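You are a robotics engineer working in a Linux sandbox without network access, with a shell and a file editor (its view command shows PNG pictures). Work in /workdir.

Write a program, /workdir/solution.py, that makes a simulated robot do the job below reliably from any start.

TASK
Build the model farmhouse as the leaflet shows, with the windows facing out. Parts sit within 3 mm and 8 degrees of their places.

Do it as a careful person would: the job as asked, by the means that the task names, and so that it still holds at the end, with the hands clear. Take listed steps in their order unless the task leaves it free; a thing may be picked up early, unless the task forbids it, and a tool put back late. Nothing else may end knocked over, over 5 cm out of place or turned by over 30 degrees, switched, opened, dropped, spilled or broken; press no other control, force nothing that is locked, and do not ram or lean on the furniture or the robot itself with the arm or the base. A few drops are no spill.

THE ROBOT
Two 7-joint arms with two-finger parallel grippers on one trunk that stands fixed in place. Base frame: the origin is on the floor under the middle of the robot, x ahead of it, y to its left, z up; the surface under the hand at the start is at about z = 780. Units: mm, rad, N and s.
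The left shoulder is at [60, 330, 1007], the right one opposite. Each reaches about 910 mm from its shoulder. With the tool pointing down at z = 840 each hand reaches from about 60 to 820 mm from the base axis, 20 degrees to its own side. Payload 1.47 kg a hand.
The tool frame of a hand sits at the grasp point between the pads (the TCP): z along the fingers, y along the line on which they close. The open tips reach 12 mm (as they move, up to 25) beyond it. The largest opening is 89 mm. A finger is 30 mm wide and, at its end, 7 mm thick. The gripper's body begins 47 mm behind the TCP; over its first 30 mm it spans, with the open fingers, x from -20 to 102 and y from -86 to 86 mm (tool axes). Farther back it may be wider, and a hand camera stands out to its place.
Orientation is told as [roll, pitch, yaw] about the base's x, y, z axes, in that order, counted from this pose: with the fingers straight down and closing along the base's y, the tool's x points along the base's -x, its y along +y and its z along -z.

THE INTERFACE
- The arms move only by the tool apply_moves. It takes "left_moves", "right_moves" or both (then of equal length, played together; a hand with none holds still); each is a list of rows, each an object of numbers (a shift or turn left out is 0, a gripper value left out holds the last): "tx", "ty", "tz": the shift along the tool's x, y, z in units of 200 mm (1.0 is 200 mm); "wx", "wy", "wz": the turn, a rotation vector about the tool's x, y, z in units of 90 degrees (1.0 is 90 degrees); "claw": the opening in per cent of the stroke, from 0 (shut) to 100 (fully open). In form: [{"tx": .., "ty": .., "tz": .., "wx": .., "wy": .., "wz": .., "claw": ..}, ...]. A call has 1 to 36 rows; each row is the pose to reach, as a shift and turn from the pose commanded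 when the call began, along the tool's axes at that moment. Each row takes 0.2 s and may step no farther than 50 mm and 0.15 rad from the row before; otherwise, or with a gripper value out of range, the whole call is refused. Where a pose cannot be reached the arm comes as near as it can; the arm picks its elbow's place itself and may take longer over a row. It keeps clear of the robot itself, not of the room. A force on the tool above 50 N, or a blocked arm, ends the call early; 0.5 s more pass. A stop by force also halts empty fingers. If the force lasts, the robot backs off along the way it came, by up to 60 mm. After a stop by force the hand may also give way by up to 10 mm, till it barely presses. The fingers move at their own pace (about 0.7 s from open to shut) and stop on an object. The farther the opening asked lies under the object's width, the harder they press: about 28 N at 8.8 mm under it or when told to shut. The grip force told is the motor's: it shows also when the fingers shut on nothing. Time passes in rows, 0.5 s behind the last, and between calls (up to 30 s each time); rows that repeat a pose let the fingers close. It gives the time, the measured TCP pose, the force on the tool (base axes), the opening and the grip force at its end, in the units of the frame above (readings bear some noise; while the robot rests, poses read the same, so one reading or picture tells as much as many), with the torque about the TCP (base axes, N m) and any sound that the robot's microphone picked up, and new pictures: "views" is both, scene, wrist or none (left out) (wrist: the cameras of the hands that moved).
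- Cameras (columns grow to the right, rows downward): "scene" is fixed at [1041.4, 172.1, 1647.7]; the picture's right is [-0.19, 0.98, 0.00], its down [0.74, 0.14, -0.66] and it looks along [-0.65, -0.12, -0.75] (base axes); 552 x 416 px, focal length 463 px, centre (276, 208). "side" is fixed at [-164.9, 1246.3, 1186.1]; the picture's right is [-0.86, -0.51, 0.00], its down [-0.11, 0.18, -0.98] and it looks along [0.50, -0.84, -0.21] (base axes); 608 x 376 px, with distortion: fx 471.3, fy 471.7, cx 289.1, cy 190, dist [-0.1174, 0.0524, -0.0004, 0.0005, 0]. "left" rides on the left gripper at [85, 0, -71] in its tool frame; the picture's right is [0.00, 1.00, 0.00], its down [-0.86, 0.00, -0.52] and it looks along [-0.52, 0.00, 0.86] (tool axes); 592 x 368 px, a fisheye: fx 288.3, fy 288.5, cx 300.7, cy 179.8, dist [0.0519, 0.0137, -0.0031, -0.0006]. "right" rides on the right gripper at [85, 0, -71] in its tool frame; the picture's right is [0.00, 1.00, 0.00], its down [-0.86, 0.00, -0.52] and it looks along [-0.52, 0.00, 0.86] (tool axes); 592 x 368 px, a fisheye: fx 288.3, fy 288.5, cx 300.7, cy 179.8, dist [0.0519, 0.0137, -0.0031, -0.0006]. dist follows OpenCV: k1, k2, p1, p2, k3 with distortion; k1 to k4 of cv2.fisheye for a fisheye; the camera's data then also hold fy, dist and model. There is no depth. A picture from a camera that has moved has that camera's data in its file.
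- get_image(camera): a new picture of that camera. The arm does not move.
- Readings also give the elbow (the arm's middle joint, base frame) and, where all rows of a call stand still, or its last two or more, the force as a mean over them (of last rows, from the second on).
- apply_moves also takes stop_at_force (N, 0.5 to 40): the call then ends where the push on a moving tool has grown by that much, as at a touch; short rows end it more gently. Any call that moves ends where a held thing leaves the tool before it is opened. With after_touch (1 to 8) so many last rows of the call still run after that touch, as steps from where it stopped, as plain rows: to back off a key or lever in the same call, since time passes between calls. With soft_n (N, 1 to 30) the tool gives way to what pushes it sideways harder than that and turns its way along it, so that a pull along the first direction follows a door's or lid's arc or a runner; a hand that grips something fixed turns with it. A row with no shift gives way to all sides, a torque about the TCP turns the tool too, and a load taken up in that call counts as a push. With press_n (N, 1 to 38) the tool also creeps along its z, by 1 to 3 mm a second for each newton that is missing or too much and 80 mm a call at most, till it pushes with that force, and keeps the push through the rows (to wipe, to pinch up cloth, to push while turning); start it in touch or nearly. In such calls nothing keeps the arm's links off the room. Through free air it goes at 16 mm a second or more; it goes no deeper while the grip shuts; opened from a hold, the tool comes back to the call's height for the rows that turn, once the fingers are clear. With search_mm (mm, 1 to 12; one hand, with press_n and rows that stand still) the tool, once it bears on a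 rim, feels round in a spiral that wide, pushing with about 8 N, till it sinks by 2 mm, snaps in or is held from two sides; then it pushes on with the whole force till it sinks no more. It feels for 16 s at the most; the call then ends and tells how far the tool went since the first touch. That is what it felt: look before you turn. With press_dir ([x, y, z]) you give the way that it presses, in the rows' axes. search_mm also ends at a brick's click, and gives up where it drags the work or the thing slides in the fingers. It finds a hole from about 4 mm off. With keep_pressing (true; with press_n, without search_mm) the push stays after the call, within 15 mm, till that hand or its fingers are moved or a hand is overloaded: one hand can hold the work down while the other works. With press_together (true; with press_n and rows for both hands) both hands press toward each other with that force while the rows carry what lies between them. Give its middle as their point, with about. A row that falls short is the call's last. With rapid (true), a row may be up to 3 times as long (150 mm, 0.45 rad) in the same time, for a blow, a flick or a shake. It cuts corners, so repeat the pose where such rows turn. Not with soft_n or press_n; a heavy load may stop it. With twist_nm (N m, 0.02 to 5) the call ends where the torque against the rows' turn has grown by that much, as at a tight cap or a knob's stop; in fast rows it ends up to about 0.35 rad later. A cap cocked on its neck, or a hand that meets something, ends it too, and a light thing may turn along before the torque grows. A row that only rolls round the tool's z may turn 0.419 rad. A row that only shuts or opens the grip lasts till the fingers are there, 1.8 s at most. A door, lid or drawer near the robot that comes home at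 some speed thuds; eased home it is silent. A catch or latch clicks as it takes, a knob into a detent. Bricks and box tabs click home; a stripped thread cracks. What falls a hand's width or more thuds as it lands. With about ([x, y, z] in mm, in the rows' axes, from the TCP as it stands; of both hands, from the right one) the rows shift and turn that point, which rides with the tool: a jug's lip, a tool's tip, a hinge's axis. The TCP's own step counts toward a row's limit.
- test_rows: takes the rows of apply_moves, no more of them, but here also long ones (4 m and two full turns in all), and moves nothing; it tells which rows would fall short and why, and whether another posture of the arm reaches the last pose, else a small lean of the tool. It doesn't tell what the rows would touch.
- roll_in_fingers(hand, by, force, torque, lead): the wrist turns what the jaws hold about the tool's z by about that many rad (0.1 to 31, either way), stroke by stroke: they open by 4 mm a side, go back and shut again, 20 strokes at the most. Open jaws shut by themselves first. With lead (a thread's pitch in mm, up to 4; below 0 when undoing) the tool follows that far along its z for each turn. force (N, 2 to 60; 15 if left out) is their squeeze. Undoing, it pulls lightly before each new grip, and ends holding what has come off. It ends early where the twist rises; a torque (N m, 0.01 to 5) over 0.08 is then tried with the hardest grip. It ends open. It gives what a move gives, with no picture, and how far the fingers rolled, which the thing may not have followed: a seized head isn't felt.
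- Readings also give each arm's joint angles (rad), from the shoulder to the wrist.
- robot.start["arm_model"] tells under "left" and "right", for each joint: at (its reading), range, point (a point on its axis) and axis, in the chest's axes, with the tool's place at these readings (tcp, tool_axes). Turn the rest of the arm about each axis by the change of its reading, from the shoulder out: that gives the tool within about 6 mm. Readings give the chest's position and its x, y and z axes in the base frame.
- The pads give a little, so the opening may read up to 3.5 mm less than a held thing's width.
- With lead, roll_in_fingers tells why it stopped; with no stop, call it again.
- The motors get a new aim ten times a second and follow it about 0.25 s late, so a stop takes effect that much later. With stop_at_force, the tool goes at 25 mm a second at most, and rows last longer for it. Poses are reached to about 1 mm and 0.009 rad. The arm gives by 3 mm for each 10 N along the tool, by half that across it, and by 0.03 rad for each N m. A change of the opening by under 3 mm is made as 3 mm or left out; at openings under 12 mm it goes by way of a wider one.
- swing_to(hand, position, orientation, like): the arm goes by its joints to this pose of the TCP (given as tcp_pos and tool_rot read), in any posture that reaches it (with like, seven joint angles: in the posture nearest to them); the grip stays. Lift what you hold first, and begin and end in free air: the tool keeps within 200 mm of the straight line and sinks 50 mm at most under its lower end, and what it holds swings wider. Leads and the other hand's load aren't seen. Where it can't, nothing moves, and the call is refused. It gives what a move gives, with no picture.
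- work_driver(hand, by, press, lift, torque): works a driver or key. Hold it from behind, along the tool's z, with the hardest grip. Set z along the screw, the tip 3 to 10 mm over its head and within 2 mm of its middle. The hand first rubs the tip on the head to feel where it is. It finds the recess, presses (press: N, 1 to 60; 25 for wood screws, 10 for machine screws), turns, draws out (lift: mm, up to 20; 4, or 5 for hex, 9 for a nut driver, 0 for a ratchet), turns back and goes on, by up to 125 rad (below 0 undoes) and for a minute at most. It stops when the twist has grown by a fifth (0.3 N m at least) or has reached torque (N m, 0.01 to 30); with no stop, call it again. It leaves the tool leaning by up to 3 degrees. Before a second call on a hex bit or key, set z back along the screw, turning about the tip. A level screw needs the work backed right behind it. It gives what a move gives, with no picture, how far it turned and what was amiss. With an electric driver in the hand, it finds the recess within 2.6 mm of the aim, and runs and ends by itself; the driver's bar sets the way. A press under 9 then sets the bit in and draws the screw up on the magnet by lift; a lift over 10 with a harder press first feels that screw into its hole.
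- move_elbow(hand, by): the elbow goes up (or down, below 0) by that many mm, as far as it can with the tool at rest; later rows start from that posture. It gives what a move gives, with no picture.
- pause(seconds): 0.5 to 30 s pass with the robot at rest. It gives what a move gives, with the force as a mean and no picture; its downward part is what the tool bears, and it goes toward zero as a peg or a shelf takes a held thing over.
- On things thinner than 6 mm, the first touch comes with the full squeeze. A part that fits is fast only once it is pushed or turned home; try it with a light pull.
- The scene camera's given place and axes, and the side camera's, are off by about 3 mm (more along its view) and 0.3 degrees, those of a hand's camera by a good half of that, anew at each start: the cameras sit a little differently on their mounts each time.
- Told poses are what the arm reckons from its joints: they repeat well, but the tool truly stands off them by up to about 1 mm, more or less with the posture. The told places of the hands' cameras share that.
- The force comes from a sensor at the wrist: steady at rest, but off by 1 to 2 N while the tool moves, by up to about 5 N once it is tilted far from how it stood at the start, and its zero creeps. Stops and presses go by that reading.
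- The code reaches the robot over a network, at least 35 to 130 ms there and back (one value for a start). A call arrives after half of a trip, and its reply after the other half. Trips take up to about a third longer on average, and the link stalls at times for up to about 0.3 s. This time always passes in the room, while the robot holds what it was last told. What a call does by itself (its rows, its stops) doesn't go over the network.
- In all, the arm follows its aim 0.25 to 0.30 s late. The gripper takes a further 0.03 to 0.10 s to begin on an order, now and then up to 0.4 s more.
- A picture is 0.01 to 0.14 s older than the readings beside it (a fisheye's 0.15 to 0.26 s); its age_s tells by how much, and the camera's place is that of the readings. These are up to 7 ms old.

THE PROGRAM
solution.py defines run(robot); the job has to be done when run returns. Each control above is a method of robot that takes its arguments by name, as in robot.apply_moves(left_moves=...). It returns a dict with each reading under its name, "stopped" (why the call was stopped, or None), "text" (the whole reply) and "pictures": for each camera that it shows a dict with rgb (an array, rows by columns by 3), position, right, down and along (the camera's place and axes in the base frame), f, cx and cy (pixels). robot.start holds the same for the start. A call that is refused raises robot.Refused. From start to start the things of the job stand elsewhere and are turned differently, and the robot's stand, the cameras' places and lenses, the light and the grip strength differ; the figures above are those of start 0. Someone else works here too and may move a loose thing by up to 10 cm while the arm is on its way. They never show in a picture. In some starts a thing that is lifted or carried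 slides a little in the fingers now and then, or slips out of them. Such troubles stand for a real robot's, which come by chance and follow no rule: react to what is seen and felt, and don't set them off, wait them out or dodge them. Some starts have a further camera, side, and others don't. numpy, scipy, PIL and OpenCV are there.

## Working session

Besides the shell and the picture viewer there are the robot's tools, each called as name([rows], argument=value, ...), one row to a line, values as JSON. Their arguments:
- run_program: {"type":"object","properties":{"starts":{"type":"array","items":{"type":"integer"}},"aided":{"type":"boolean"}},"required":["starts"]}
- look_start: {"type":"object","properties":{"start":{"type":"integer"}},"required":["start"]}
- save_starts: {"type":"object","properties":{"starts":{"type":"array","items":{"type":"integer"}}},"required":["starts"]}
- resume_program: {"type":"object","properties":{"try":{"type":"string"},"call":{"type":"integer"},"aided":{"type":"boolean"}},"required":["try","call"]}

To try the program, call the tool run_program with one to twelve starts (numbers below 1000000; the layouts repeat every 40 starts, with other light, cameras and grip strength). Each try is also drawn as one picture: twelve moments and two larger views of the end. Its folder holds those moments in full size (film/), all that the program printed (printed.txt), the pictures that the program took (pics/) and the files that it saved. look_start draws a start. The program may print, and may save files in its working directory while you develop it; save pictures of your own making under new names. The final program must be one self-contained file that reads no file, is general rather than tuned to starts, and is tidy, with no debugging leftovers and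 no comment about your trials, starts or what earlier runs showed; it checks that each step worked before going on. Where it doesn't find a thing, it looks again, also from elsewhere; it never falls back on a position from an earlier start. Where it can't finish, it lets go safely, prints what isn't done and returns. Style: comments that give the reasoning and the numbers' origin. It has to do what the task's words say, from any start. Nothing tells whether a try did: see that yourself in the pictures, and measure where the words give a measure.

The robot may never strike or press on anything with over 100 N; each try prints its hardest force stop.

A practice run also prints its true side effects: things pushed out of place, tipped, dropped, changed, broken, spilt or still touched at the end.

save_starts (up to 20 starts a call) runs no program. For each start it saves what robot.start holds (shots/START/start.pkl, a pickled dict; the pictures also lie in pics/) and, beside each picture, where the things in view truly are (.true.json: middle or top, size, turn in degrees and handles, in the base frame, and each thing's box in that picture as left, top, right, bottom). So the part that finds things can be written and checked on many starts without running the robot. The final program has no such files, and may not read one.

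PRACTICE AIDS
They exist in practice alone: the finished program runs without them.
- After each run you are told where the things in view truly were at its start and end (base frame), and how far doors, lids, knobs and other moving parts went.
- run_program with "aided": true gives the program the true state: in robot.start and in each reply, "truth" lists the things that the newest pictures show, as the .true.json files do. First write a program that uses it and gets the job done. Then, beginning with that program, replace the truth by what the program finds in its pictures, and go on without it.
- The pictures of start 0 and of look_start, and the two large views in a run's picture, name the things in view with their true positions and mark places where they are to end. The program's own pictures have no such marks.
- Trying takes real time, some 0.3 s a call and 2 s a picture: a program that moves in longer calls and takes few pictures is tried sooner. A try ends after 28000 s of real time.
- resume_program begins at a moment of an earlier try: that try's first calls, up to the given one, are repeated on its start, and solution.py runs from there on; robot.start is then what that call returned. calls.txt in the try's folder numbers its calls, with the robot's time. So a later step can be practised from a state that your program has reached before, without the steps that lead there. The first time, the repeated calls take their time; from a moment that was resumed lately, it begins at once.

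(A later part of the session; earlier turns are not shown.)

View /workdir/pics/s0_right.png

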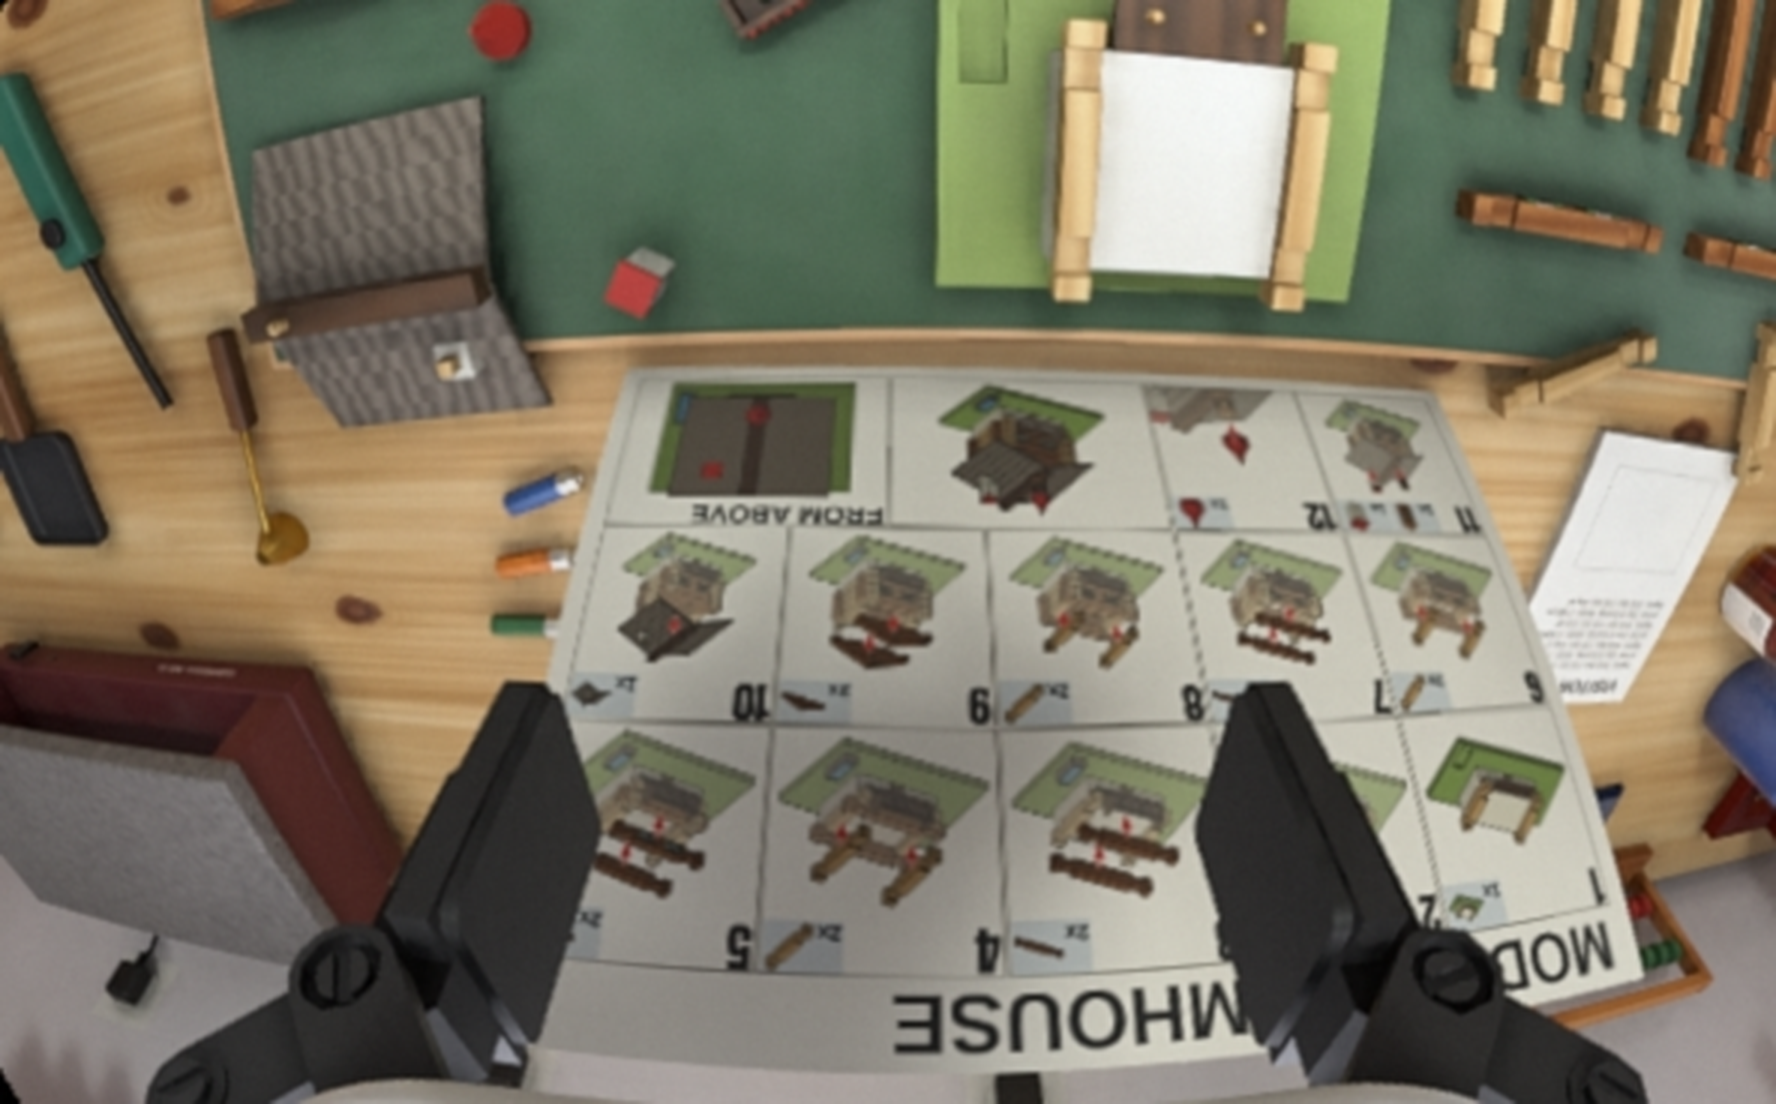

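View /workdir/pics/s0_scene.png

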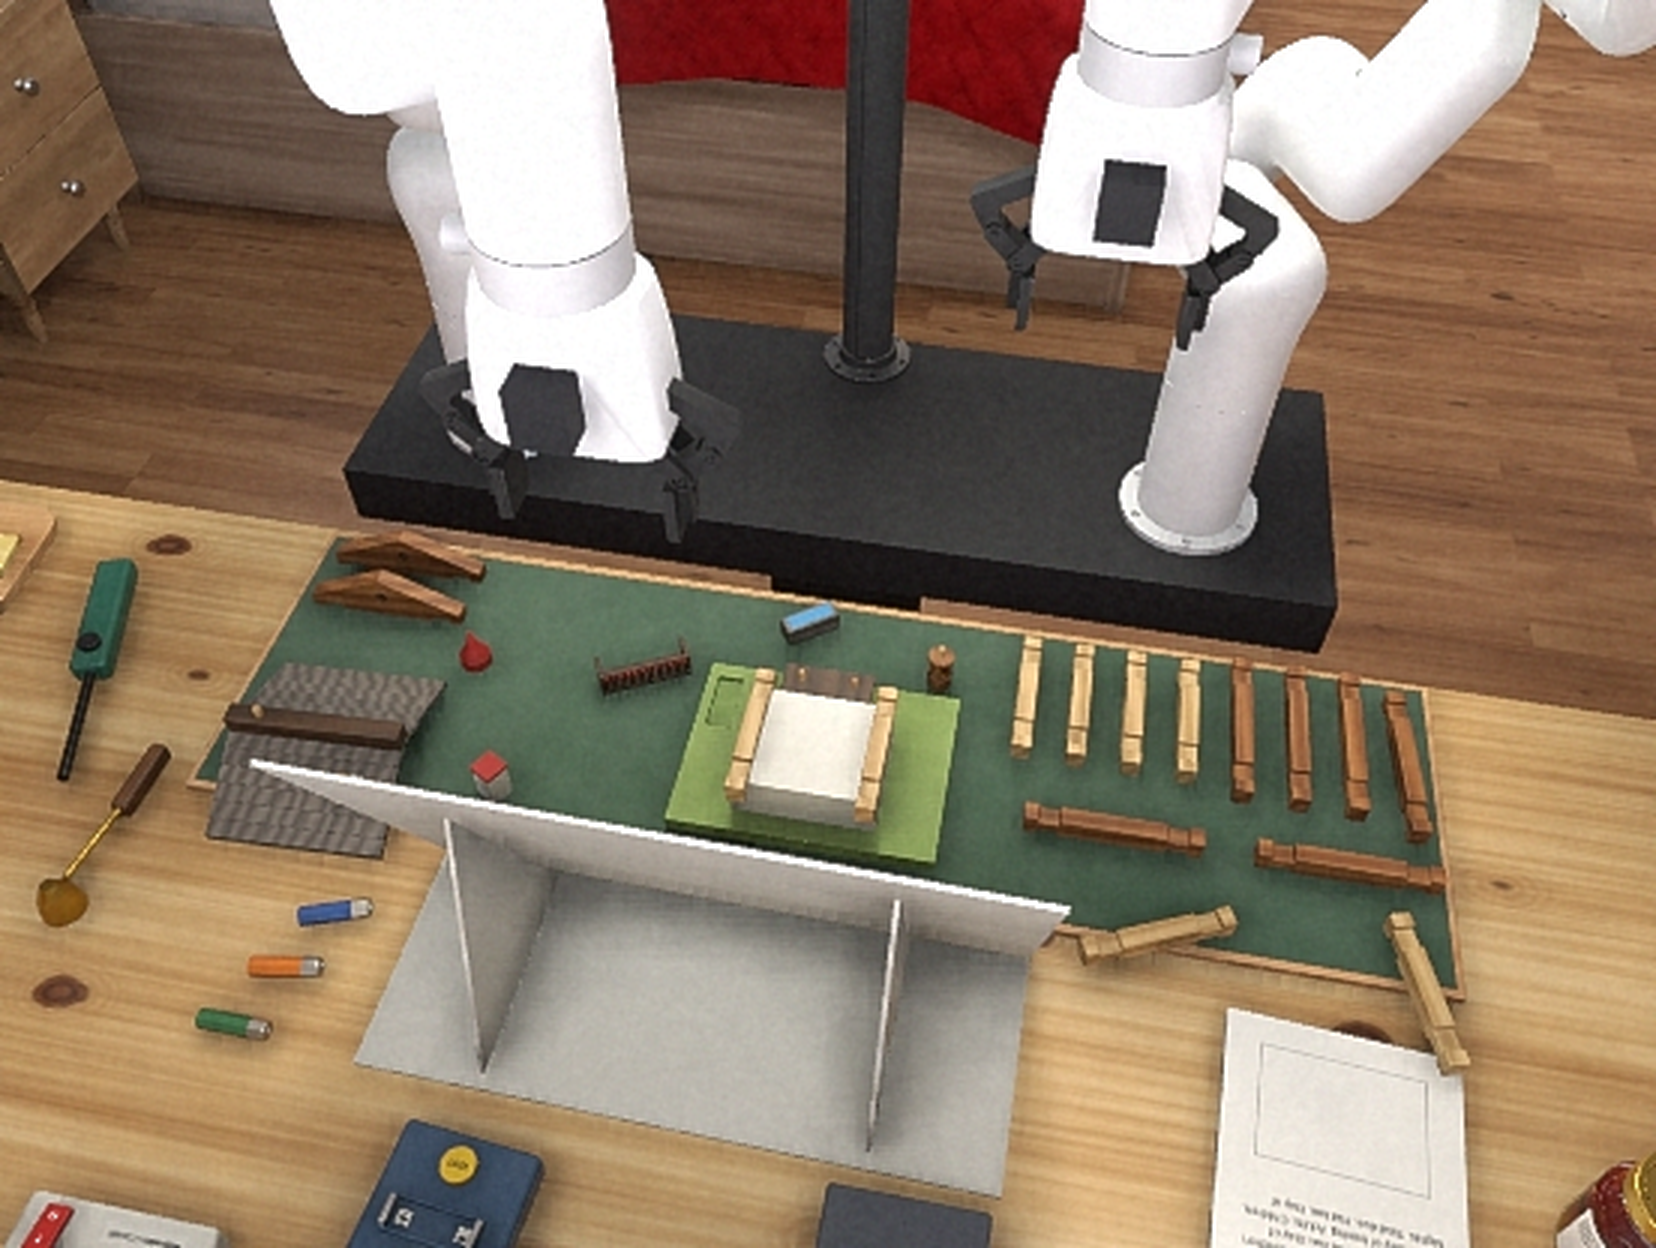

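save_starts(starts=[20,21,22,23,24,25,26,27,28,29])

```text
shots/20: start.pkl, pics/000_scene.true.json, pics/000_right.true.json, pics/000_left.true.json, pics/000_side.true.json
shots/21: start.pkl, pics/000_scene.true.json, pics/000_right.true.json, pics/000_left.true.json, pics/000_side.true.json
shots/22: start.pkl, pics/000_scene.true.json, pics/000_right.true.json, pics/000_left.true.json, pics/000_side.true.json
shots/23: start.pkl, pics/000_scene.true.json, pics/000_right.true.json, pics/000_left.true.json, pics/000_side.true.json
shots/24: start.pkl, pics/000_scene.true.json, pics/000_right.true.json, pics/000_left.true.json, pics/000_side.true.json
shots/25: start.pkl, pics/000_scene.true.json, pics/000_right.true.json, pics/000_left.true.json, pics/000_side.true.json
shots/26: start.pkl, pics/000_scene.true.json, pics/000_right.true.json, pics/000_left.true.json, pics/000_side.true.json
shots/27: start.pkl, pics/000_scene.true.json, pics/000_right.true.json, pics/000_left.true.json, pics/000_side.true.json
shots/28: start.pkl, pics/000_scene.true.json, pics/000_right.true.json, pics/000_left.true.json, pics/000_side.true.json
shots/29: start.pkl, pics/000_scene.true.json, pics/000_right.true.json, pics/000_left.true.json, pics/000_side.true.json
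```

```bash
cd /workdir; cat > stats.py <<'E'
import json,glob,sys,pickle,os
for s in range(40):
    if not os.path.exists(f'shots/{s}'): continue
    seen={}
    for f in sorted(glob.glob(f'shots/{s}/pics/*.true.json')):
        d=json.load(open(f))
        for t in d['things']:
            seen[(t['name'],tuple(t['centre']))]=t
    st=pickle.load(open(f'shots/{s}/start.pkl','rb'))
    b=[t for t in seen.values() if t['name']=='farmhouse base'][0]
    print(s,len(seen),b['centre'],b['yaw'],b['foot_top_z'],list(st['pictures']),[round(x) for x in st['pictures']['scene']['position']],st['left_tcp_pos'],st['right_tcp_pos'])
    print('     ',[(t['name'],t['tilt'],t['foot_top_z']) for t in seen.values() if t['tilt']!=0], sorted(set(t['name'] for t in seen.values())-{'farmhouse base','long beam','short beam','window beam','model balcony','model gable','model water trough'}))
E
python3 stats.py
```

```text
0 16 [447.0, 55.0, 817.0] -90.0 [789.0, 846.0] ['scene', 'right', 'left', 'side'] [1041, 172, 1648] [332.0, 208.6, 1141.4] [511.9, -58.3, 1105.8]
      [] []
1 16 [447.0, -143.0, 817.0] -90.0 [789.0, 846.0] ['scene', 'right', 'left', 'side'] [996, 164, 1680] [447.6, 118.9, 1059.0] [373.0, -273.5, 1086.6]
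      [('long beam', 90, [780.0, 794.0])] []
2 16 [451.0, -100.0, 817.0] -90.0 [789.0, 846.0] ['scene', 'right', 'left', 'side'] [839, 326, 1684] [381.4, 87.6, 1095.2] [385.7, -255.0, 1124.1]
      [] []
3 16 [701.0, -100.0, 817.0] -90.0 [789.0, 846.0] ['scene', 'right', 'left', 'side'] [327, -586, 1778] [366.0, 138.3, 1126.5] [396.3, -238.9, 1045.5]
      [] []
4 16 [443.0, 9.0, 817.0] -90.0 [789.0, 846.0] ['scene', 'right', 'left', 'side'] [977, 192, 1746] [411.6, 211.5, 1050.5] [382.9, -81.3, 1093.2]
      [('long beam', 90, [780.0, 794.0]), ('short beam', 8, [780.0, 813.0])] []
5 16 [499.0, -55.0, 817.0] 0.0 [789.0, 846.0] ['scene', 'right', 'left', 'side'] [113, -774, 1576] [357.5, 160.1, 1093.2] [361.4, -148.6, 1109.0]
      [] []
6 16 [443.0, 64.0, 817.0] -90.0 [789.0, 846.0] ['scene', 'right', 'left', 'side'] [108, 851, 1474] [366.6, 282.4, 1094.3] [515.8, -68.0, 1105.7]
      [('model gable', 90, [780.0, 794.0])] []
7 16 [501.0, -50.0, 817.0] -90.0 [789.0, 846.0] ['scene', 'right', 'left', 'side'] [102, 797, 1499] [351.7, 172.3, 1118.3] [412.8, -210.5, 1082.5]
      [('window beam', 8, [780.0, 814.0])] []
8 16 [513.0, -195.0, 817.0] 85.0 [789.0, 846.0] ['scene', 'right', 'left', 'side'] [754, 405, 1712] [435.6, 155.3, 1051.6] [336.3, -201.6, 1145.0]
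      [] []
9 16 [401.0, 50.0, 817.0] -90.0 [789.0, 846.0] ['scene', 'right', 'left', 'side'] [513, -781, 1457] [369.3, 361.1, 1100.4] [462.1, -23.8, 1135.9]
      [('short beam', 9, [780.0, 813.0]), ('short beam', 8, [780.0, 813.0])] []
10 16 [401.0, 50.0, 817.0] -90.0 [789.0, 846.0] ['scene', 'right', 'left', 'side'] [-34, 3, 1491] [346.3, 307.1, 1150.5] [385.5, -64.5, 1067.5]
      [('window beam', 8, [780.0, 815.0])] []
11 16 [401.0, -50.0, 817.0] -90.0 [789.0, 846.0] ['scene', 'right', 'left', 'side'] [800, -560, 1619] [431.9, 165.1, 1065.1] [413.9, -207.2, 1087.9]
      [('short beam', 90, [780.0, 794.0])] []
12 16 [401.0, -100.0, 817.0] -90.0 [789.0, 846.0] ['scene', 'right', 'left', 'side'] [991, 337, 1512] [429.1, 173.9, 1053.4] [415.9, -203.1, 1065.2]
      [('long beam', 7, [780.0, 814.0])] []
13 16 [551.0, -150.0, 817.0] -90.0 [789.0, 846.0] ['scene', 'right', 'left', 'side'] [1098, -116, 1696] [504.5, 75.0, 1127.7] [405.9, -222.2, 1059.7]
      [] []
14 16 [451.0, -50.0, 817.0] -90.0 [789.0, 846.0] ['scene', 'right', 'left', 'side'] [1028, 121, 1668] [359.3, 155.3, 1084.5] [349.9, -175.2, 1149.9]
      [('short beam', 10, [780.0, 813.0])] []
15 16 [401.0, 0.0, 817.0] -90.0 [789.0, 846.0] ['scene', 'right', 'left', 'side'] [-34, 2, 1491] [340.9, 193.1, 1147.2] [381.9, -86.1, 1075.3]
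      [] []
16 16 [501.0, 50.0, 817.0] -90.0 [789.0, 846.0] ['scene', 'right', 'left', 'side'] [583, -761, 1498] [333.9, 204.6, 1145.5] [373.9, -116.0, 1112.1]
      [] []
17 16 [551.0, -100.0, 817.0] -90.0 [789.0, 846.0] ['scene', 'right', 'left', 'side'] [971, -388, 1766] [367.9, 134.0, 1125.0] [410.6, -213.2, 1062.6]
      [('short beam', 90, [780.0, 794.0])] []
18 16 [375.0, -95.0, 817.0] -155.0 [789.0, 846.0] ['scene', 'right', 'left', 'side'] [968, -91, 1741] [373.1, 117.1, 1109.7] [353.1, -168.7, 1105.7]
      [] []
19 16 [545.0, -80.0, 817.0] -91.0 [789.0, 846.0] ['scene', 'right', 'left', 'side'] [687, -615, 1727] [381.1, 91.4, 1081.6] [362.0, -149.9, 1142.4]
      [] []
20 16 [393.0, -148.0, 817.0] -90.0 [789.0, 846.0] ['scene', 'right', 'left', 'side'] [816, 417, 1596] [385.1, 70.5, 1144.4] [332.5, -205.8, 1140.2]
      [] []
21 16 [551.0, -100.0, 817.0] -90.0 [789.0, 846.0] ['scene', 'right', 'left', 'side'] [227, -861, 1556] [384.0, 77.5, 1063.6] [353.1, -170.9, 1138.5]
      [('long beam', 8, [780.0, 814.0])] []
22 16 [483.0, -167.0, 817.0] -90.0 [789.0, 846.0] ['scene', 'right', 'left', 'side'] [856, -530, 1702] [436.7, 153.9, 1061.0] [430.2, -252.2, 1121.8]
      [('short beam', 22, [779.0, 813.0])] []
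23 16 [451.0, -100.0, 817.0] -90.0 [789.0, 846.0] ['scene', 'right', 'left', 'side'] [931, 489, 1453] [381.8, 88.1, 1123.8] [411.3, -211.9, 1096.3]
      [] []
24 16 [401.0, 0.0, 817.0] -90.0 [789.0, 846.0] ['scene', 'right', 'left', 'side'] [873, -424, 1656] [438.6, 221.3, 1094.5] [445.8, -123.7, 1046.2]
      [('long beam', 8, [780.0, 815.0]), ('short beam', 90, [780.0, 794.0])] []
25 16 [501.0, 50.0, 817.0] -90.0 [789.0, 846.0] ['scene', 'right', 'left', 'side'] [791, -488, 1732] [445.2, 466.2, 1112.0] [389.1, -44.4, 1051.5]
      [('long beam', 90, [780.0, 794.0])] []
26 16 [401.0, -100.0, 817.0] -90.0 [789.0, 846.0] ['scene', 'right', 'left', 'side'] [912, 429, 1605] [440.3, 142.3, 1063.6] [405.3, -222.6, 1057.3]
      [('long beam', 15, [780.0, 811.0])] []
27 16 [401.0, 50.0, 817.0] -90.0 [789.0, 846.0] ['scene', 'right', 'left', 'side'] [624, -733, 1483] [447.5, 291.5, 1118.0] [387.0, -60.5, 1095.9]
      [('long beam', 90, [780.0, 794.0]), ('long beam', 8, [780.0, 814.0])] []
28 16 [401.0, 50.0, 817.0] -90.0 [789.0, 846.0] ['scene', 'right', 'left', 'side'] [-2, 750, 1586] [406.0, 392.3, 1102.3] [317.5, -43.2, 1147.8]
      [] []
29 16 [517.0, 31.0, 817.0] -87.0 [789.0, 846.0] ['scene', 'right', 'left', 'side'] [698, -601, 1618] [328.9, 212.5, 1142.7] [375.2, -111.7, 1092.1]
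      [] []
```

```bash
cd /workdir; cat > mont.py <<'E'
import sys
from PIL import Image, ImageDraw
def mont(files,out,cols=3,scale=1,labels=None):
    ims=[Image.open(f).convert('RGB') for f in files]
    w=int(max(i.width for i in ims)*scale);h=int(max(i.height for i in ims)*scale)
    rows=(len(ims)+cols-1)//cols
    M=Image.new('RGB',(w*cols,h*rows))
    for k,im in enumerate(ims):
        if scale!=1: im=im.resize((int(im.width*scale),int(im.height*scale)),Image.LANCZOS)
        d=ImageDraw.Draw(im); d.text((3,3),labels[k] if labels else files[k][-40:],fill=(255,255,0))
        M.paste(im,((k%cols)*w,(k//cols)*h))
    M.save(out)
if __name__=='__main__':
    mont(sys.argv[4:],sys.argv[1],int(sys.argv[2]),float(sys.argv[3]))
E
python3 mont.py pics/m1.png 3 1 $(for s in 2 3 4 5 6 7 8 9 10; do echo shots/$s/pics/000_scene.png; done)
python3 mont.py pics/m2.png 3 1 $(for s in 11 15 18 19 20 22 24 26 29; do echo shots/$s/pics/000_scene.png; done)
```

```text
(no output)
```

View /workdir/pics/m1.png

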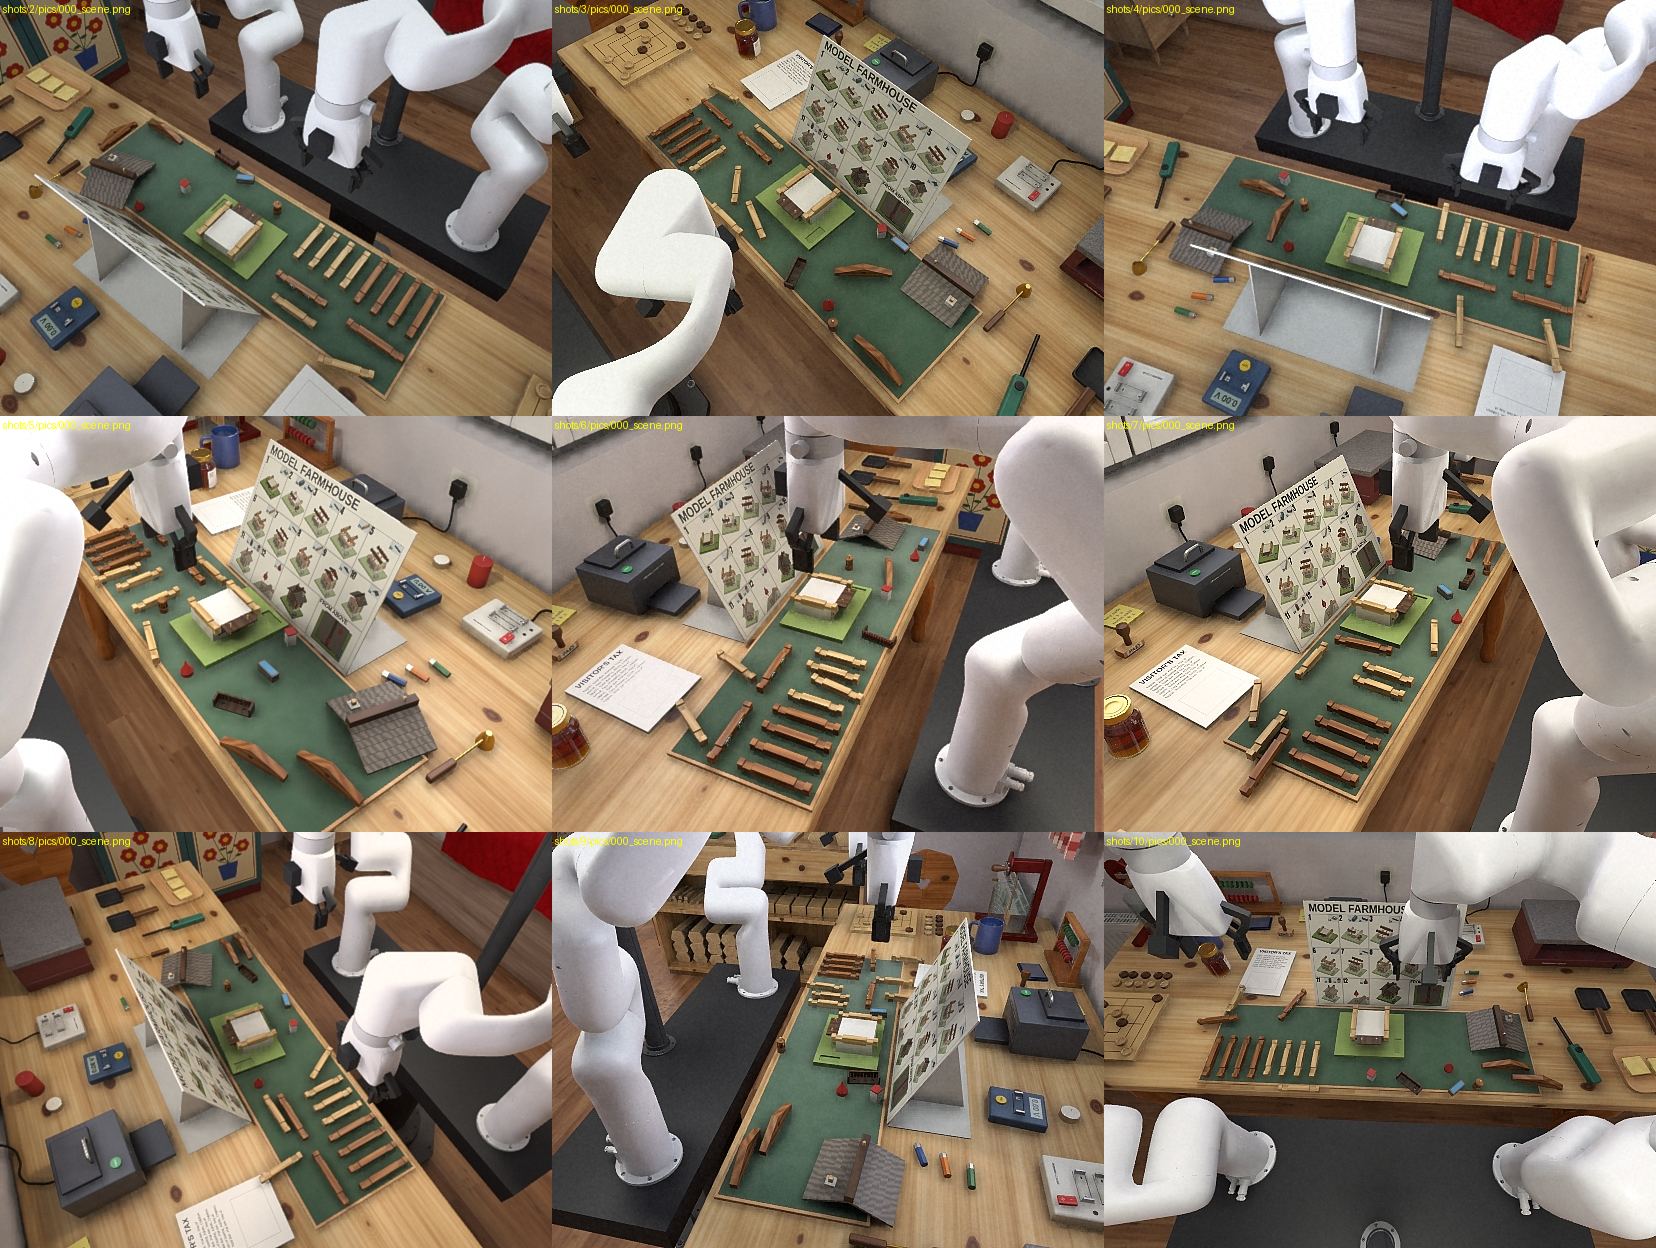

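View /workdir/pics/m2.png

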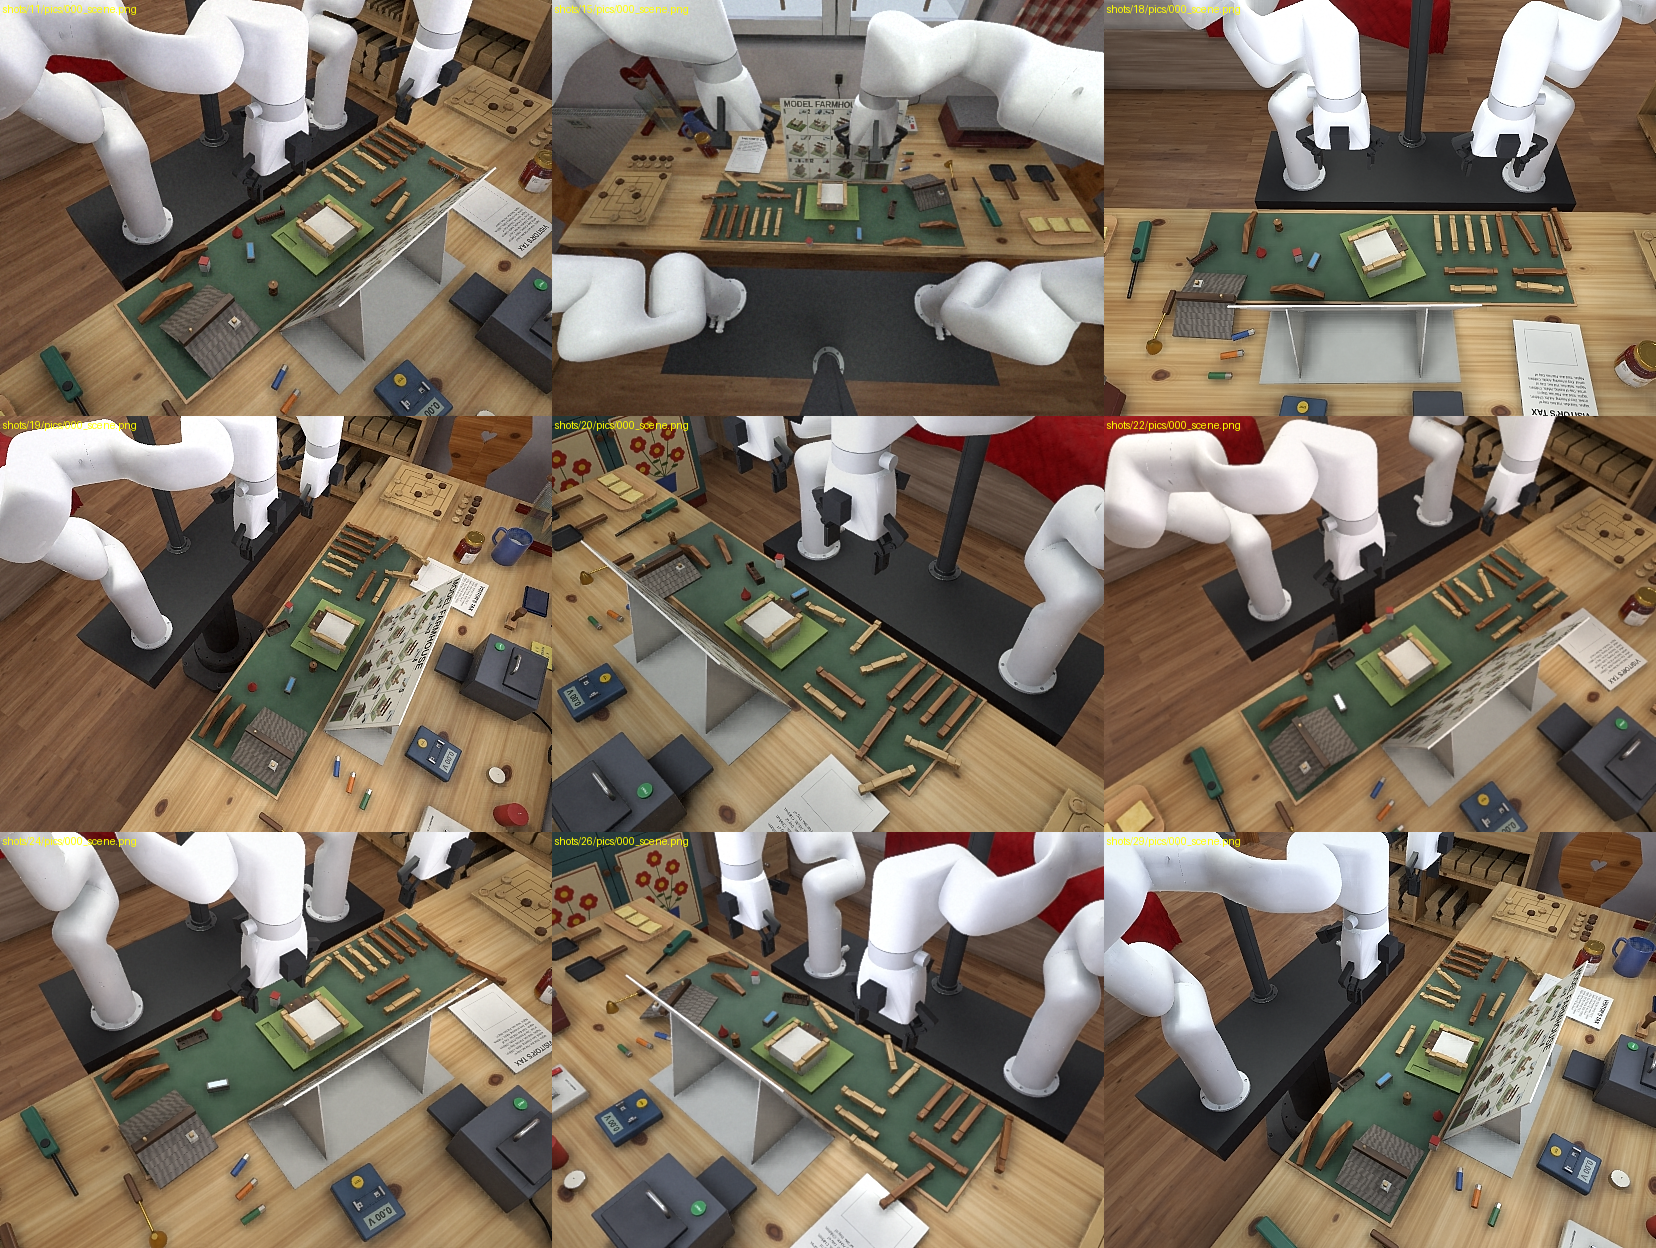

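```bash
cd /workdir; mkdir -p dev; cat > dev/geo.py <<'E'
import numpy as np, cv2, json
from PIL import Image
class Cam:
    def __init__(s,d):
        s.d=d; s.p=np.array(d['position'],float)
        R=np.array([d['right'],d['down'],d['along']],float); u,_,v=np.linalg.svd(R); s.R=u@v
        s.fx=d['f']; s.fy=d.get('fy',d['f']); s.cx=d['cx']; s.cy=d['cy']; s.model=d.get('model'); s.k=np.array(d.get('dist',[0]*5),float)
        s.rgb=d.get('rgb')
    def proj(s,P):
        q=(np.asarray(P,float)-s.p)@s.R.T
        if s.model=='fisheye':
            r=np.hypot(q[...,0],q[...,1]); t=np.arctan2(r,q[...,2]); t2=t*t; k=s.k
            td=t*(1+t2*(k[0]+t2*(k[1]+t2*(k[2]+t2*k[3])))); sc=td/np.maximum(r,1e-9)
            x,y=q[...,0]*sc,q[...,1]*sc
        else:
            x,y=q[...,0]/q[...,2],q[...,1]/q[...,2]; k=s.k; r2=x*x+y*y; g=1+r2*(k[0]+r2*(k[1]+r2*k[4]))
            x,y=x*g+2*k[2]*x*y+k[3]*(r2+2*x*x), y*g+k[2]*(r2+2*y*y)+2*k[3]*x*y
        return np.stack([x*s.fx+s.cx,y*s.fy+s.cy],-1)
    def ray(s,uv):
        uv=np.asarray(uv,float); x=(uv[...,0]-s.cx)/s.fx; y=(uv[...,1]-s.cy)/s.fy; k=s.k
        if s.model=='fisheye':
            td=np.hypot(x,y); t=td.copy()
            for _ in range(20):
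                t2=t*t; t=td/(1+t2*(k[0]+t2*(k[1]+t2*(k[2]+t2*k[3]))))
            sc=np.sin(t)/np.maximum(td,1e-9); q=np.stack([x*sc,y*sc,np.cos(t)],-1)
        else:
            a,b=x,y
            for _ in range(20):
                r2=a*a+b*b; g=1+r2*(k[0]+r2*(k[1]+r2*k[4])); a,b=x/g,y/g
            q=np.stack([a,b,np.ones_like(a)],-1); q/=np.linalg.norm(q,axis=-1,keepdims=True)
        return q@s.R
    def onz(s,uv,z):
        r=s.ray(uv); return s.p+r*((z-s.p[2])/r[...,2])[...,None]
def load(png):
    d=json.load(open(png[:-4]+'.json')); d['rgb']=np.array(Image.open(png).convert('RGB')); return Cam(d)
def tri(pairs):
    A=np.zeros((3,3));b=np.zeros(3)
    for c,uv in pairs:
        r=c.ray(uv); M=np.eye(3)-np.outer(r,r); A+=M;b+=M@c.p
    P=np.linalg.solve(A,b); return P,[np.round(c.proj(P)-uv,1) for c,uv in pairs]
def plane_view(c,o,ex,ey,w,h,res):
    u,v=np.meshgrid(np.arange(int(w/res))*res,np.arange(int(h/res))*res)
    P=np.array(o,float)+u[...,None]*np.array(ex,float)+v[...,None]*np.array(ey,float)
    m=c.proj(P).astype(np.float32)
    return cv2.remap(c.rgb,m[...,0],m[...,1],cv2.INTER_CUBIC)
E
python3 - <<'E'
import sys; sys.path.insert(0,'dev')
from geo import *
sc=load('shots/0/pics/000_scene.png'); r=load('shots/0/pics/000_right.png'); sd=load('shots/0/pics/000_side.png')
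print(tri([(sc,np.array([1070,910])/3),(r,np.array([1643,975])/3)]))
print(tri([(sc,np.array([250,762])/3),(sd,(293,126))]))
print(tri([(sc,np.array([1070,910])/3),(sd,(212,133))]))
print(r.onz(np.array([[628,368],[1440,392]])/3,782))
print(r.onz(np.array([[640,338],[1440,365]])/3,789))
print(sc.onz(np.array([[335,535],[1425,688],[1465,997],[190,785]])/3,789))
E
which gcc g++ cc; python3 --version; python3 -c "import torch" ; python3 -c "import numba"; python3 -c "import sklearn"; python3 -c "import matplotlib"; ls $(python3 -c "import numpy,os;print(os.path.dirname(os.path.dirname(numpy.__file__)))"); lscpu | head -20
```

```text
(array([ 691.20393242,  223.48256633, 1058.78102164]), [array([ 0., -0.]), array([-0.1,  0. ])])
(array([ 677.77766396, -207.0992031 , 1050.23249701]), [array([-0.1, -0.4]), array([-0.1,  0.1])])
(array([ 691.34581262,  222.64545991, 1060.56494731]), [array([-0.4, -0.7]), array([-0.3,  0.1])])
[[ 565.49749306 -193.59962402  782.        ]
 [ 571.4557166   232.42307949  782.        ]]
[[ 548.0543752  -183.18606221  789.        ]
 [ 553.81971947  222.8169121   789.        ]]
[[ 280.56199989 -409.63966415  789.        ]
 [ 280.03003247  508.27788917  789.        ]
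 [ 547.36123036  510.17474864  789.        ]
 [ 547.74037065 -406.49847673  789.        ]]
Python 3.13.15
OpenGL
PIL
__pycache__
absl
absl_py-2.2.2.dist-info
etils
etils-1.12.0.dist-info
fsspec
fsspec-2024.12.0.dist-info
glfw
glfw-2.10.0.dist-info
importlib_resources
importlib_resources-6.4.4.dist-info
mujoco
mujoco-3.10.0.dist-info
mujoco.libs
numpy
numpy-2.3.5.dist-info
numpy.libs
pillow-12.3.0.dist-info
pillow.libs
pyopengl-3.1.10.dist-info
scipy
scipy-1.16.1.dist-info
scipy.libs
typing_extensions-4.15.0.dist-info
typing_extensions.py
zipp
zipp-3.21.0.dist-infowhich: no gcc in (/usr/local/sbin:/usr/local/bin:/usr/sbin:/usr/bin:/sbin:/bin)
which: no g++ in (/usr/local/sbin:/usr/local/bin:/usr/sbin:/usr/bin:/sbin:/bin)
which: no cc in (/usr/local/sbin:/usr/local/bin:/usr/sbin:/usr/bin:/sbin:/bin)
Traceback (most recent call last):
  File "<string>", line 1, in <module>
    import torch
ModuleNotFoundError: No module named 'torch'
Traceback (most recent call last):
  File "<string>", line 1, in <module>
    import numba
ModuleNotFoundError: No module named 'numba'
Traceback (most recent call last):
  File "<string>", line 1, in <module>
    import sklearn
ModuleNotFoundError: No module named 'sklearn'
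Traceback (most recent call last):
  File "<string>", line 1, in <module>
    import matplotlib
ModuleNotFoundError: No module named 'matplotlib'
bash: lscpu: command not found
```

```bash
cd /workdir; cat > dev/xbase.py <<'E'
import numpy as np, cv2, time, pickle
from scipy.spatial.transform import Rotation as Rot
R0=np.diag([-1.,1,-1])
def rz(a): return Rot.from_euler('z',a,degrees=True).as_matrix()
def ry(a): return Rot.from_euler('y',a,degrees=True).as_matrix()
def rx(a): return Rot.from_euler('x',a,degrees=True).as_matrix()
CAM_P=np.array([85,0,-71.]); CAM_A=np.array([-0.517,0,0.856])
class X:
    def __init__(s,robot):
        s.r=robot; s.last=dict(robot.start); s.n=0
    def upd(s,rep):
        s.last.update(rep); return rep
    def pose(s,h):
        return np.array(s.last[h+'_tcp_pos']), Rot.from_euler('xyz',s.last[h+'_tool_rot']).as_matrix()@R0
    def rows(s,h,p,R,claw=None,step=45,astep=0.14):
        p0,Ra=s.pose(h); d=Ra.T@(np.array(p,float)-p0); w=Rot.from_matrix(Ra.T@R).as_rotvec()
        n=max(1,int(np.ceil(max(np.linalg.norm(d)/step,np.linalg.norm(w)/astep))))
        rows=[]
        for i in range(1,n+1):
            a=d*i/n/200; b=w*i/n/(np.pi/2)
            row=dict(tx=a[0],ty=a[1],tz=a[2],wx=b[0],wy=b[1],wz=b[2])
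            row={k:float(v) for k,v in row.items()}
            if claw is not None: row['claw']=claw
            rows.append(row)
        return rows
    def go(s,h,p,R,claw=None,step=45,hold=0,**kw):
        while True:
            rows=s.rows(h,p,R,claw,step)
            more=len(rows)>34
            rows=rows[:34]; rows+= [rows[-1]]*hold
            rep=s.upd(s.r.apply_moves(**{h+'_moves':rows},**kw))
            if rep['stopped'] or not more: break
        e=np.linalg.norm(s.pose(h)[0]-p)
        print('go',h,np.round(p,1),'err',np.round(s.pose(h)[0]-p,1),'rot',round(np.degrees(Rot.from_matrix(s.pose(h)[1].T@R).magnitude()),2),'stop',rep['stopped'],'F',rep[h+'_wrist_force'],'gap',rep[h+'_finger_gap'],'t',rep['time_s'])
        return rep
    def pic(s,cam):
        rep=s.upd(s.r.get_image(camera=cam)); return rep['pictures'][cam]
    def look(s,h,target,R,dist,**kw):
        p=np.array(target,float)-R@CAM_A*dist-R@CAM_P
        s.go(h,p,R,hold=2,**kw); return s.pic(h)
E
cat dev/xbase.py > solution.py; cat >> solution.py <<'E'
def run(robot):
    import os,sys
    print(os.getcwd(), os.listdir('.'), sys.path, os.path.exists('/workdir/dev'), [m for m in dir(robot) if not m.startswith('_')])
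    x=X(robot)
    rep=x.go('left',[330,420,1140],R0)
    print(rep['text']); print(list(rep))
    x.go('right',[400,-58,1105],R0)
    R=ry(-25)@R0
    up=np.array([np.sin(np.radians(23)),0,np.cos(np.radians(23))])
    for v in (230,140,50):
        for y in (-150,-65,15,100,180):
            t=np.array([568,y,782])+up*v
            if v==50:
                R=ry(-12)@R0
            x.look('right',t-up*12,R,165)
    rep=robot.get_image(camera='scene'); print(rep['text'])
    print(robot.test_rows(right_moves=[dict(tz=0.1),dict(tx=-3.)]))
E
```

```text
(no output)
```

run_program(starts=[0])

```text
start 0: the program ran to its end; ended at 29 s after 34 calls; force stops 0; side effects: none; picture: runs/004_start0/film.png
truly, at the start (base frame, mm): farmhouse base middle [447.0, 55.0, 817.0], turned -90.0 degrees; model balcony middle [387.0, -96.0, 800.0], turned 119.0 degrees; model water trough middle [317.0, 23.0, 798.0], turned 38.0 degrees; long beam middle [369.0, 487.0, 798.0], turned 4.0 degrees; long beam middle [357.0, 448.0, 798.0], turned 0.0 degrees; short beam middle [358.0, 325.0, 798.0], turned 0.0 degrees; short beam middle [358.0, 284.0, 798.0], turned 0.0 degrees; window beam middle [467.0, 440.0, 798.0], turned -90.0 degrees; window beam middle [467.0, 275.0, 798.0], turned -90.0 degrees; short beam middle [358.0, 243.0, 798.0], turned 0.0 degrees; short beam middle [358.0, 202.0, 798.0], turned 0.0 degrees; long beam middle [357.0, 407.0, 798.0], turned 0.0 degrees; long beam middle [358.0, 366.0, 798.0], turned 0.0 degrees; short beam middle [555.0, 484.0, 798.0], turned -164.0 degrees; short beam middle [548.0, 309.0, 798.0], turned -66.0 degrees; model gable middle [313.0, -321.0, 809.0], turned -90.0 degrees
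truly, at the end (base frame, mm): farmhouse base middle [447.0, 55.0, 817.0], turned -90.0 degrees; model balcony middle [387.0, -96.0, 800.0], turned 119.0 degrees; model water trough middle [317.0, 23.0, 798.0], turned 38.0 degrees; long beam middle [369.0, 487.0, 798.0], turned 4.0 degrees; long beam middle [357.0, 448.0, 798.0], turned 0.0 degrees; short beam middle [358.0, 325.0, 798.0], turned 0.0 degrees; short beam middle [358.0, 284.0, 798.0], turned 0.0 degrees; window beam middle [467.0, 440.0, 798.0], turned -90.0 degrees; window beam middle [467.0, 275.0, 798.0], turned -90.0 degrees; short beam middle [358.0, 243.0, 798.0], turned 0.0 degrees; short beam middle [358.0, 202.0, 798.0], turned 0.0 degrees; long beam middle [357.0, 407.0, 798.0], turned 0.0 degrees; long beam middle [358.0, 366.0, 798.0], turned 0.0 degrees; short beam middle [555.0, 484.0, 798.0], turned -164.0 degrees; short beam middle [548.0, 309.0, 798.0], turned -66.0 degrees; model gable middle [313.0, -321.0, 809.0], turned -90.0 degrees
.0001, 0.0], [-0.0001, 1.0, 0.0001], [0.0, -0.0001, 1.0]]
['stopped', 'text', 'time_s', 'left_tcp_pos', 'left_tool_rot', 'left_wrist_force', 'left_torque', 'left_finger_gap', 'left_gripper_force', 'left_joint angles', 'left_elbow', 'right_tcp_pos', 'right_tool_rot', 'right_wrist_force', 'right_torque', 'right_finger_gap', 'right_gripper_force', 'right_joint angles', 'right_elbow', "left joints allow a turn about the tool's z of", 'chest position', 'chest axes', 'pictures']
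go right [ 400  -58 1105] err [-0.2 -0.3  0.2] rot 0.16 stop None F [0.0, -0.1, 0.0] gap 88.7 t 3.0
go right [ 623.2 -150.  1046.2] err [-0.4  0.1 -0.2] rot 0.4 stop None F [0.2, 0.6, -0.3] gap 88.7 t 5.2
go right [ 623.2  -65.  1046.2] err [ 0.5  1.  -0.1] rot 0.14 stop None F [0.1, 0.5, -0.5] gap 88.7 t 6.7
go right [ 623.2   15.  1046.2] err [-0.2 -0.6 -0.1] rot 0.11 stop None F [0.0, 0.6, -0.2] gap 88.7 t 8.2
go right [ 623.2  100.  1046.2] err [ 0.2 -0.1 -0.1] rot 0.11 stop None F [0.2, 0.4, -0.2] gap 88.7 t 9.7
go right [ 623.2  180.  1046.2] err [  0.1 -14.9   0.2] rot 0.23 stop None F [0.3, 0.6, -0.4] gap 88.7 t 11.1
go right [ 588.1 -150.   963.4] err [-0.9  0.2  0.4] rot 0.19 stop None F [0.2, 0.8, -0.5] gap 88.7 t 14.2
go right [588.1 -65.  963.4] err [-0.3  0.3 -0.2] rot 0.21 stop None F [0.0, 0.7, -0.4] gap 88.7 t 15.7
go right [588.1  15.  963.4] err [0.2 0.  0. ] rot 0.18 stop None F [0.1, 0.6, -0.4] gap 88.7 t 17.2
go right [588.1 100.  963.4] err [-0.6 -0.5  0.1] rot 0.02 stop None F [0.2, 0.7, -0.4] gap 88.7 t 18.7
go right [588.1 180.  963.4] err [ 0.6 -0.2 -0.4] rot 0.12 stop None F [0.3, 0.6, -0.4] gap 88.7 t 20.3
go right [ 567.9 -150.   885.6] err [ 0.8 -0.1  0.8] rot 0.28 stop None F [0.0, 0.3, -0.3] gap 88.7 t 23.1
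go right [567.9 -65.  885.6] err [-0.5  0.1 -0.4] rot 0.31 stop None F [0.1, 0.1, -0.5] gap 88.7 t 24.6
go right [567.9  15.  885.6] err [ 0.5 -0.3  0.2] rot 0.19 stop None F [0.2, 0.3, -0.4] gap 88.7 t 26.1
go right [567.9 100.  885.6] err [0.4 0.2 0.3] rot 0.27 stop None F [0.0, 0.1, -0.4] gap 88.7 t 27.6
go right [567.9 180.  885.6] err [-0.2  0.5  0.1] rot 0.23 stop None F [-0.1, 0.1, -0.2] gap 88.7 t 29.1
taken
{'stopped': None, 'text': 'right hand would fall short: row 2 (row 2: the arm is stretched; short by 556.0 mm and 0.0 rad; no clear posture reaches the last pose from here)', 'right hand would fall short': 'row 2 (row 2: the arm is stretched; short by 556.0 mm and 0.0 rad; no clear posture reaches the last pose from here)', 'pictures': {}}
```

```bash
cd /workdir; ls runs/004_start0 runs/004_start0/pics | head -60 | tr '\n' ' '; head -c 1500 runs/004_start0/printed.txt; head -5 runs/004_start0/calls.txt | cut -c1-200
python3 - <<'E'
import sys,glob; sys.path.insert(0,'dev')
from geo import *
fs=sorted(glob.glob('runs/004_start0/pics/*right.png'))[-15:]
import mont
ims=[]
for i,f in enumerate(fs):
    Image.open(f).rotate(180).save(f'/tmp/l{i}.png')
mont.mont([f'/tmp/l{i}.png' for i in (4,3,2,1,0,9,8,7,6)],'pics/m1.png',3,1)
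E
```

```text
go left [ 330  420 1140] err [-0.3  0.3 -0.4] rot 0.16 stop None F [-0.1, -0.4, 0.0] gap 88.7 t 1.6
time_s: 1.6
left_tcp_pos: [329.7, 420.3, 1139.6]
left_tool_rot: [-0.002, 0.0, 0.002]
left_wrist_force: [-0.1, -0.4, 0.0]
left_torque: [0.05, -0.02, 0.01]
left_finger_gap: 88.7
left_gripper_force: 0.0
left_joint angles: [0.981, -0.962, -0.632, 2.039, -0.538, 1.909, -2.751]
left_elbow: [-34.0, 527.0, 1209.0]
right_tcp_pos: [511.9, -58.5, 1105.8]
right_tool_rot: [0.002, 0.0, 0.0]
right_wrist_force: [0.0, 0.0, -0.3]
right_torque: [-0.01, 0.0, 0.0]
right_finger_gap: 88.7
right_gripper_force: 0.1
right_joint angles: [0.073, 0.215, 0.55, 1.41, -0.11, 1.546, -2.525]
right_elbow: [163.9, -295.1, 1283.8]
left joints allow a turn about the tool's z of: [1.222, -6.283]
chest position: [-0.0, -0.1, 1007.0]
chest axes: [[1.0, 0.0001, 0.0], [-0.0001, 1.0, 0.0001], [0.0, -0.0001, 1.0]]
['stopped', 'text', 'time_s', 'left_tcp_pos', 'left_tool_rot', 'left_wrist_force', 'left_torque', 'left_finger_gap', 'left_gripper1 1.6 s apply_moves
2 3.0 s apply_moves
3 5.2 s apply_moves
4 5.3 s get_image
5 6.7 s apply_moves
```

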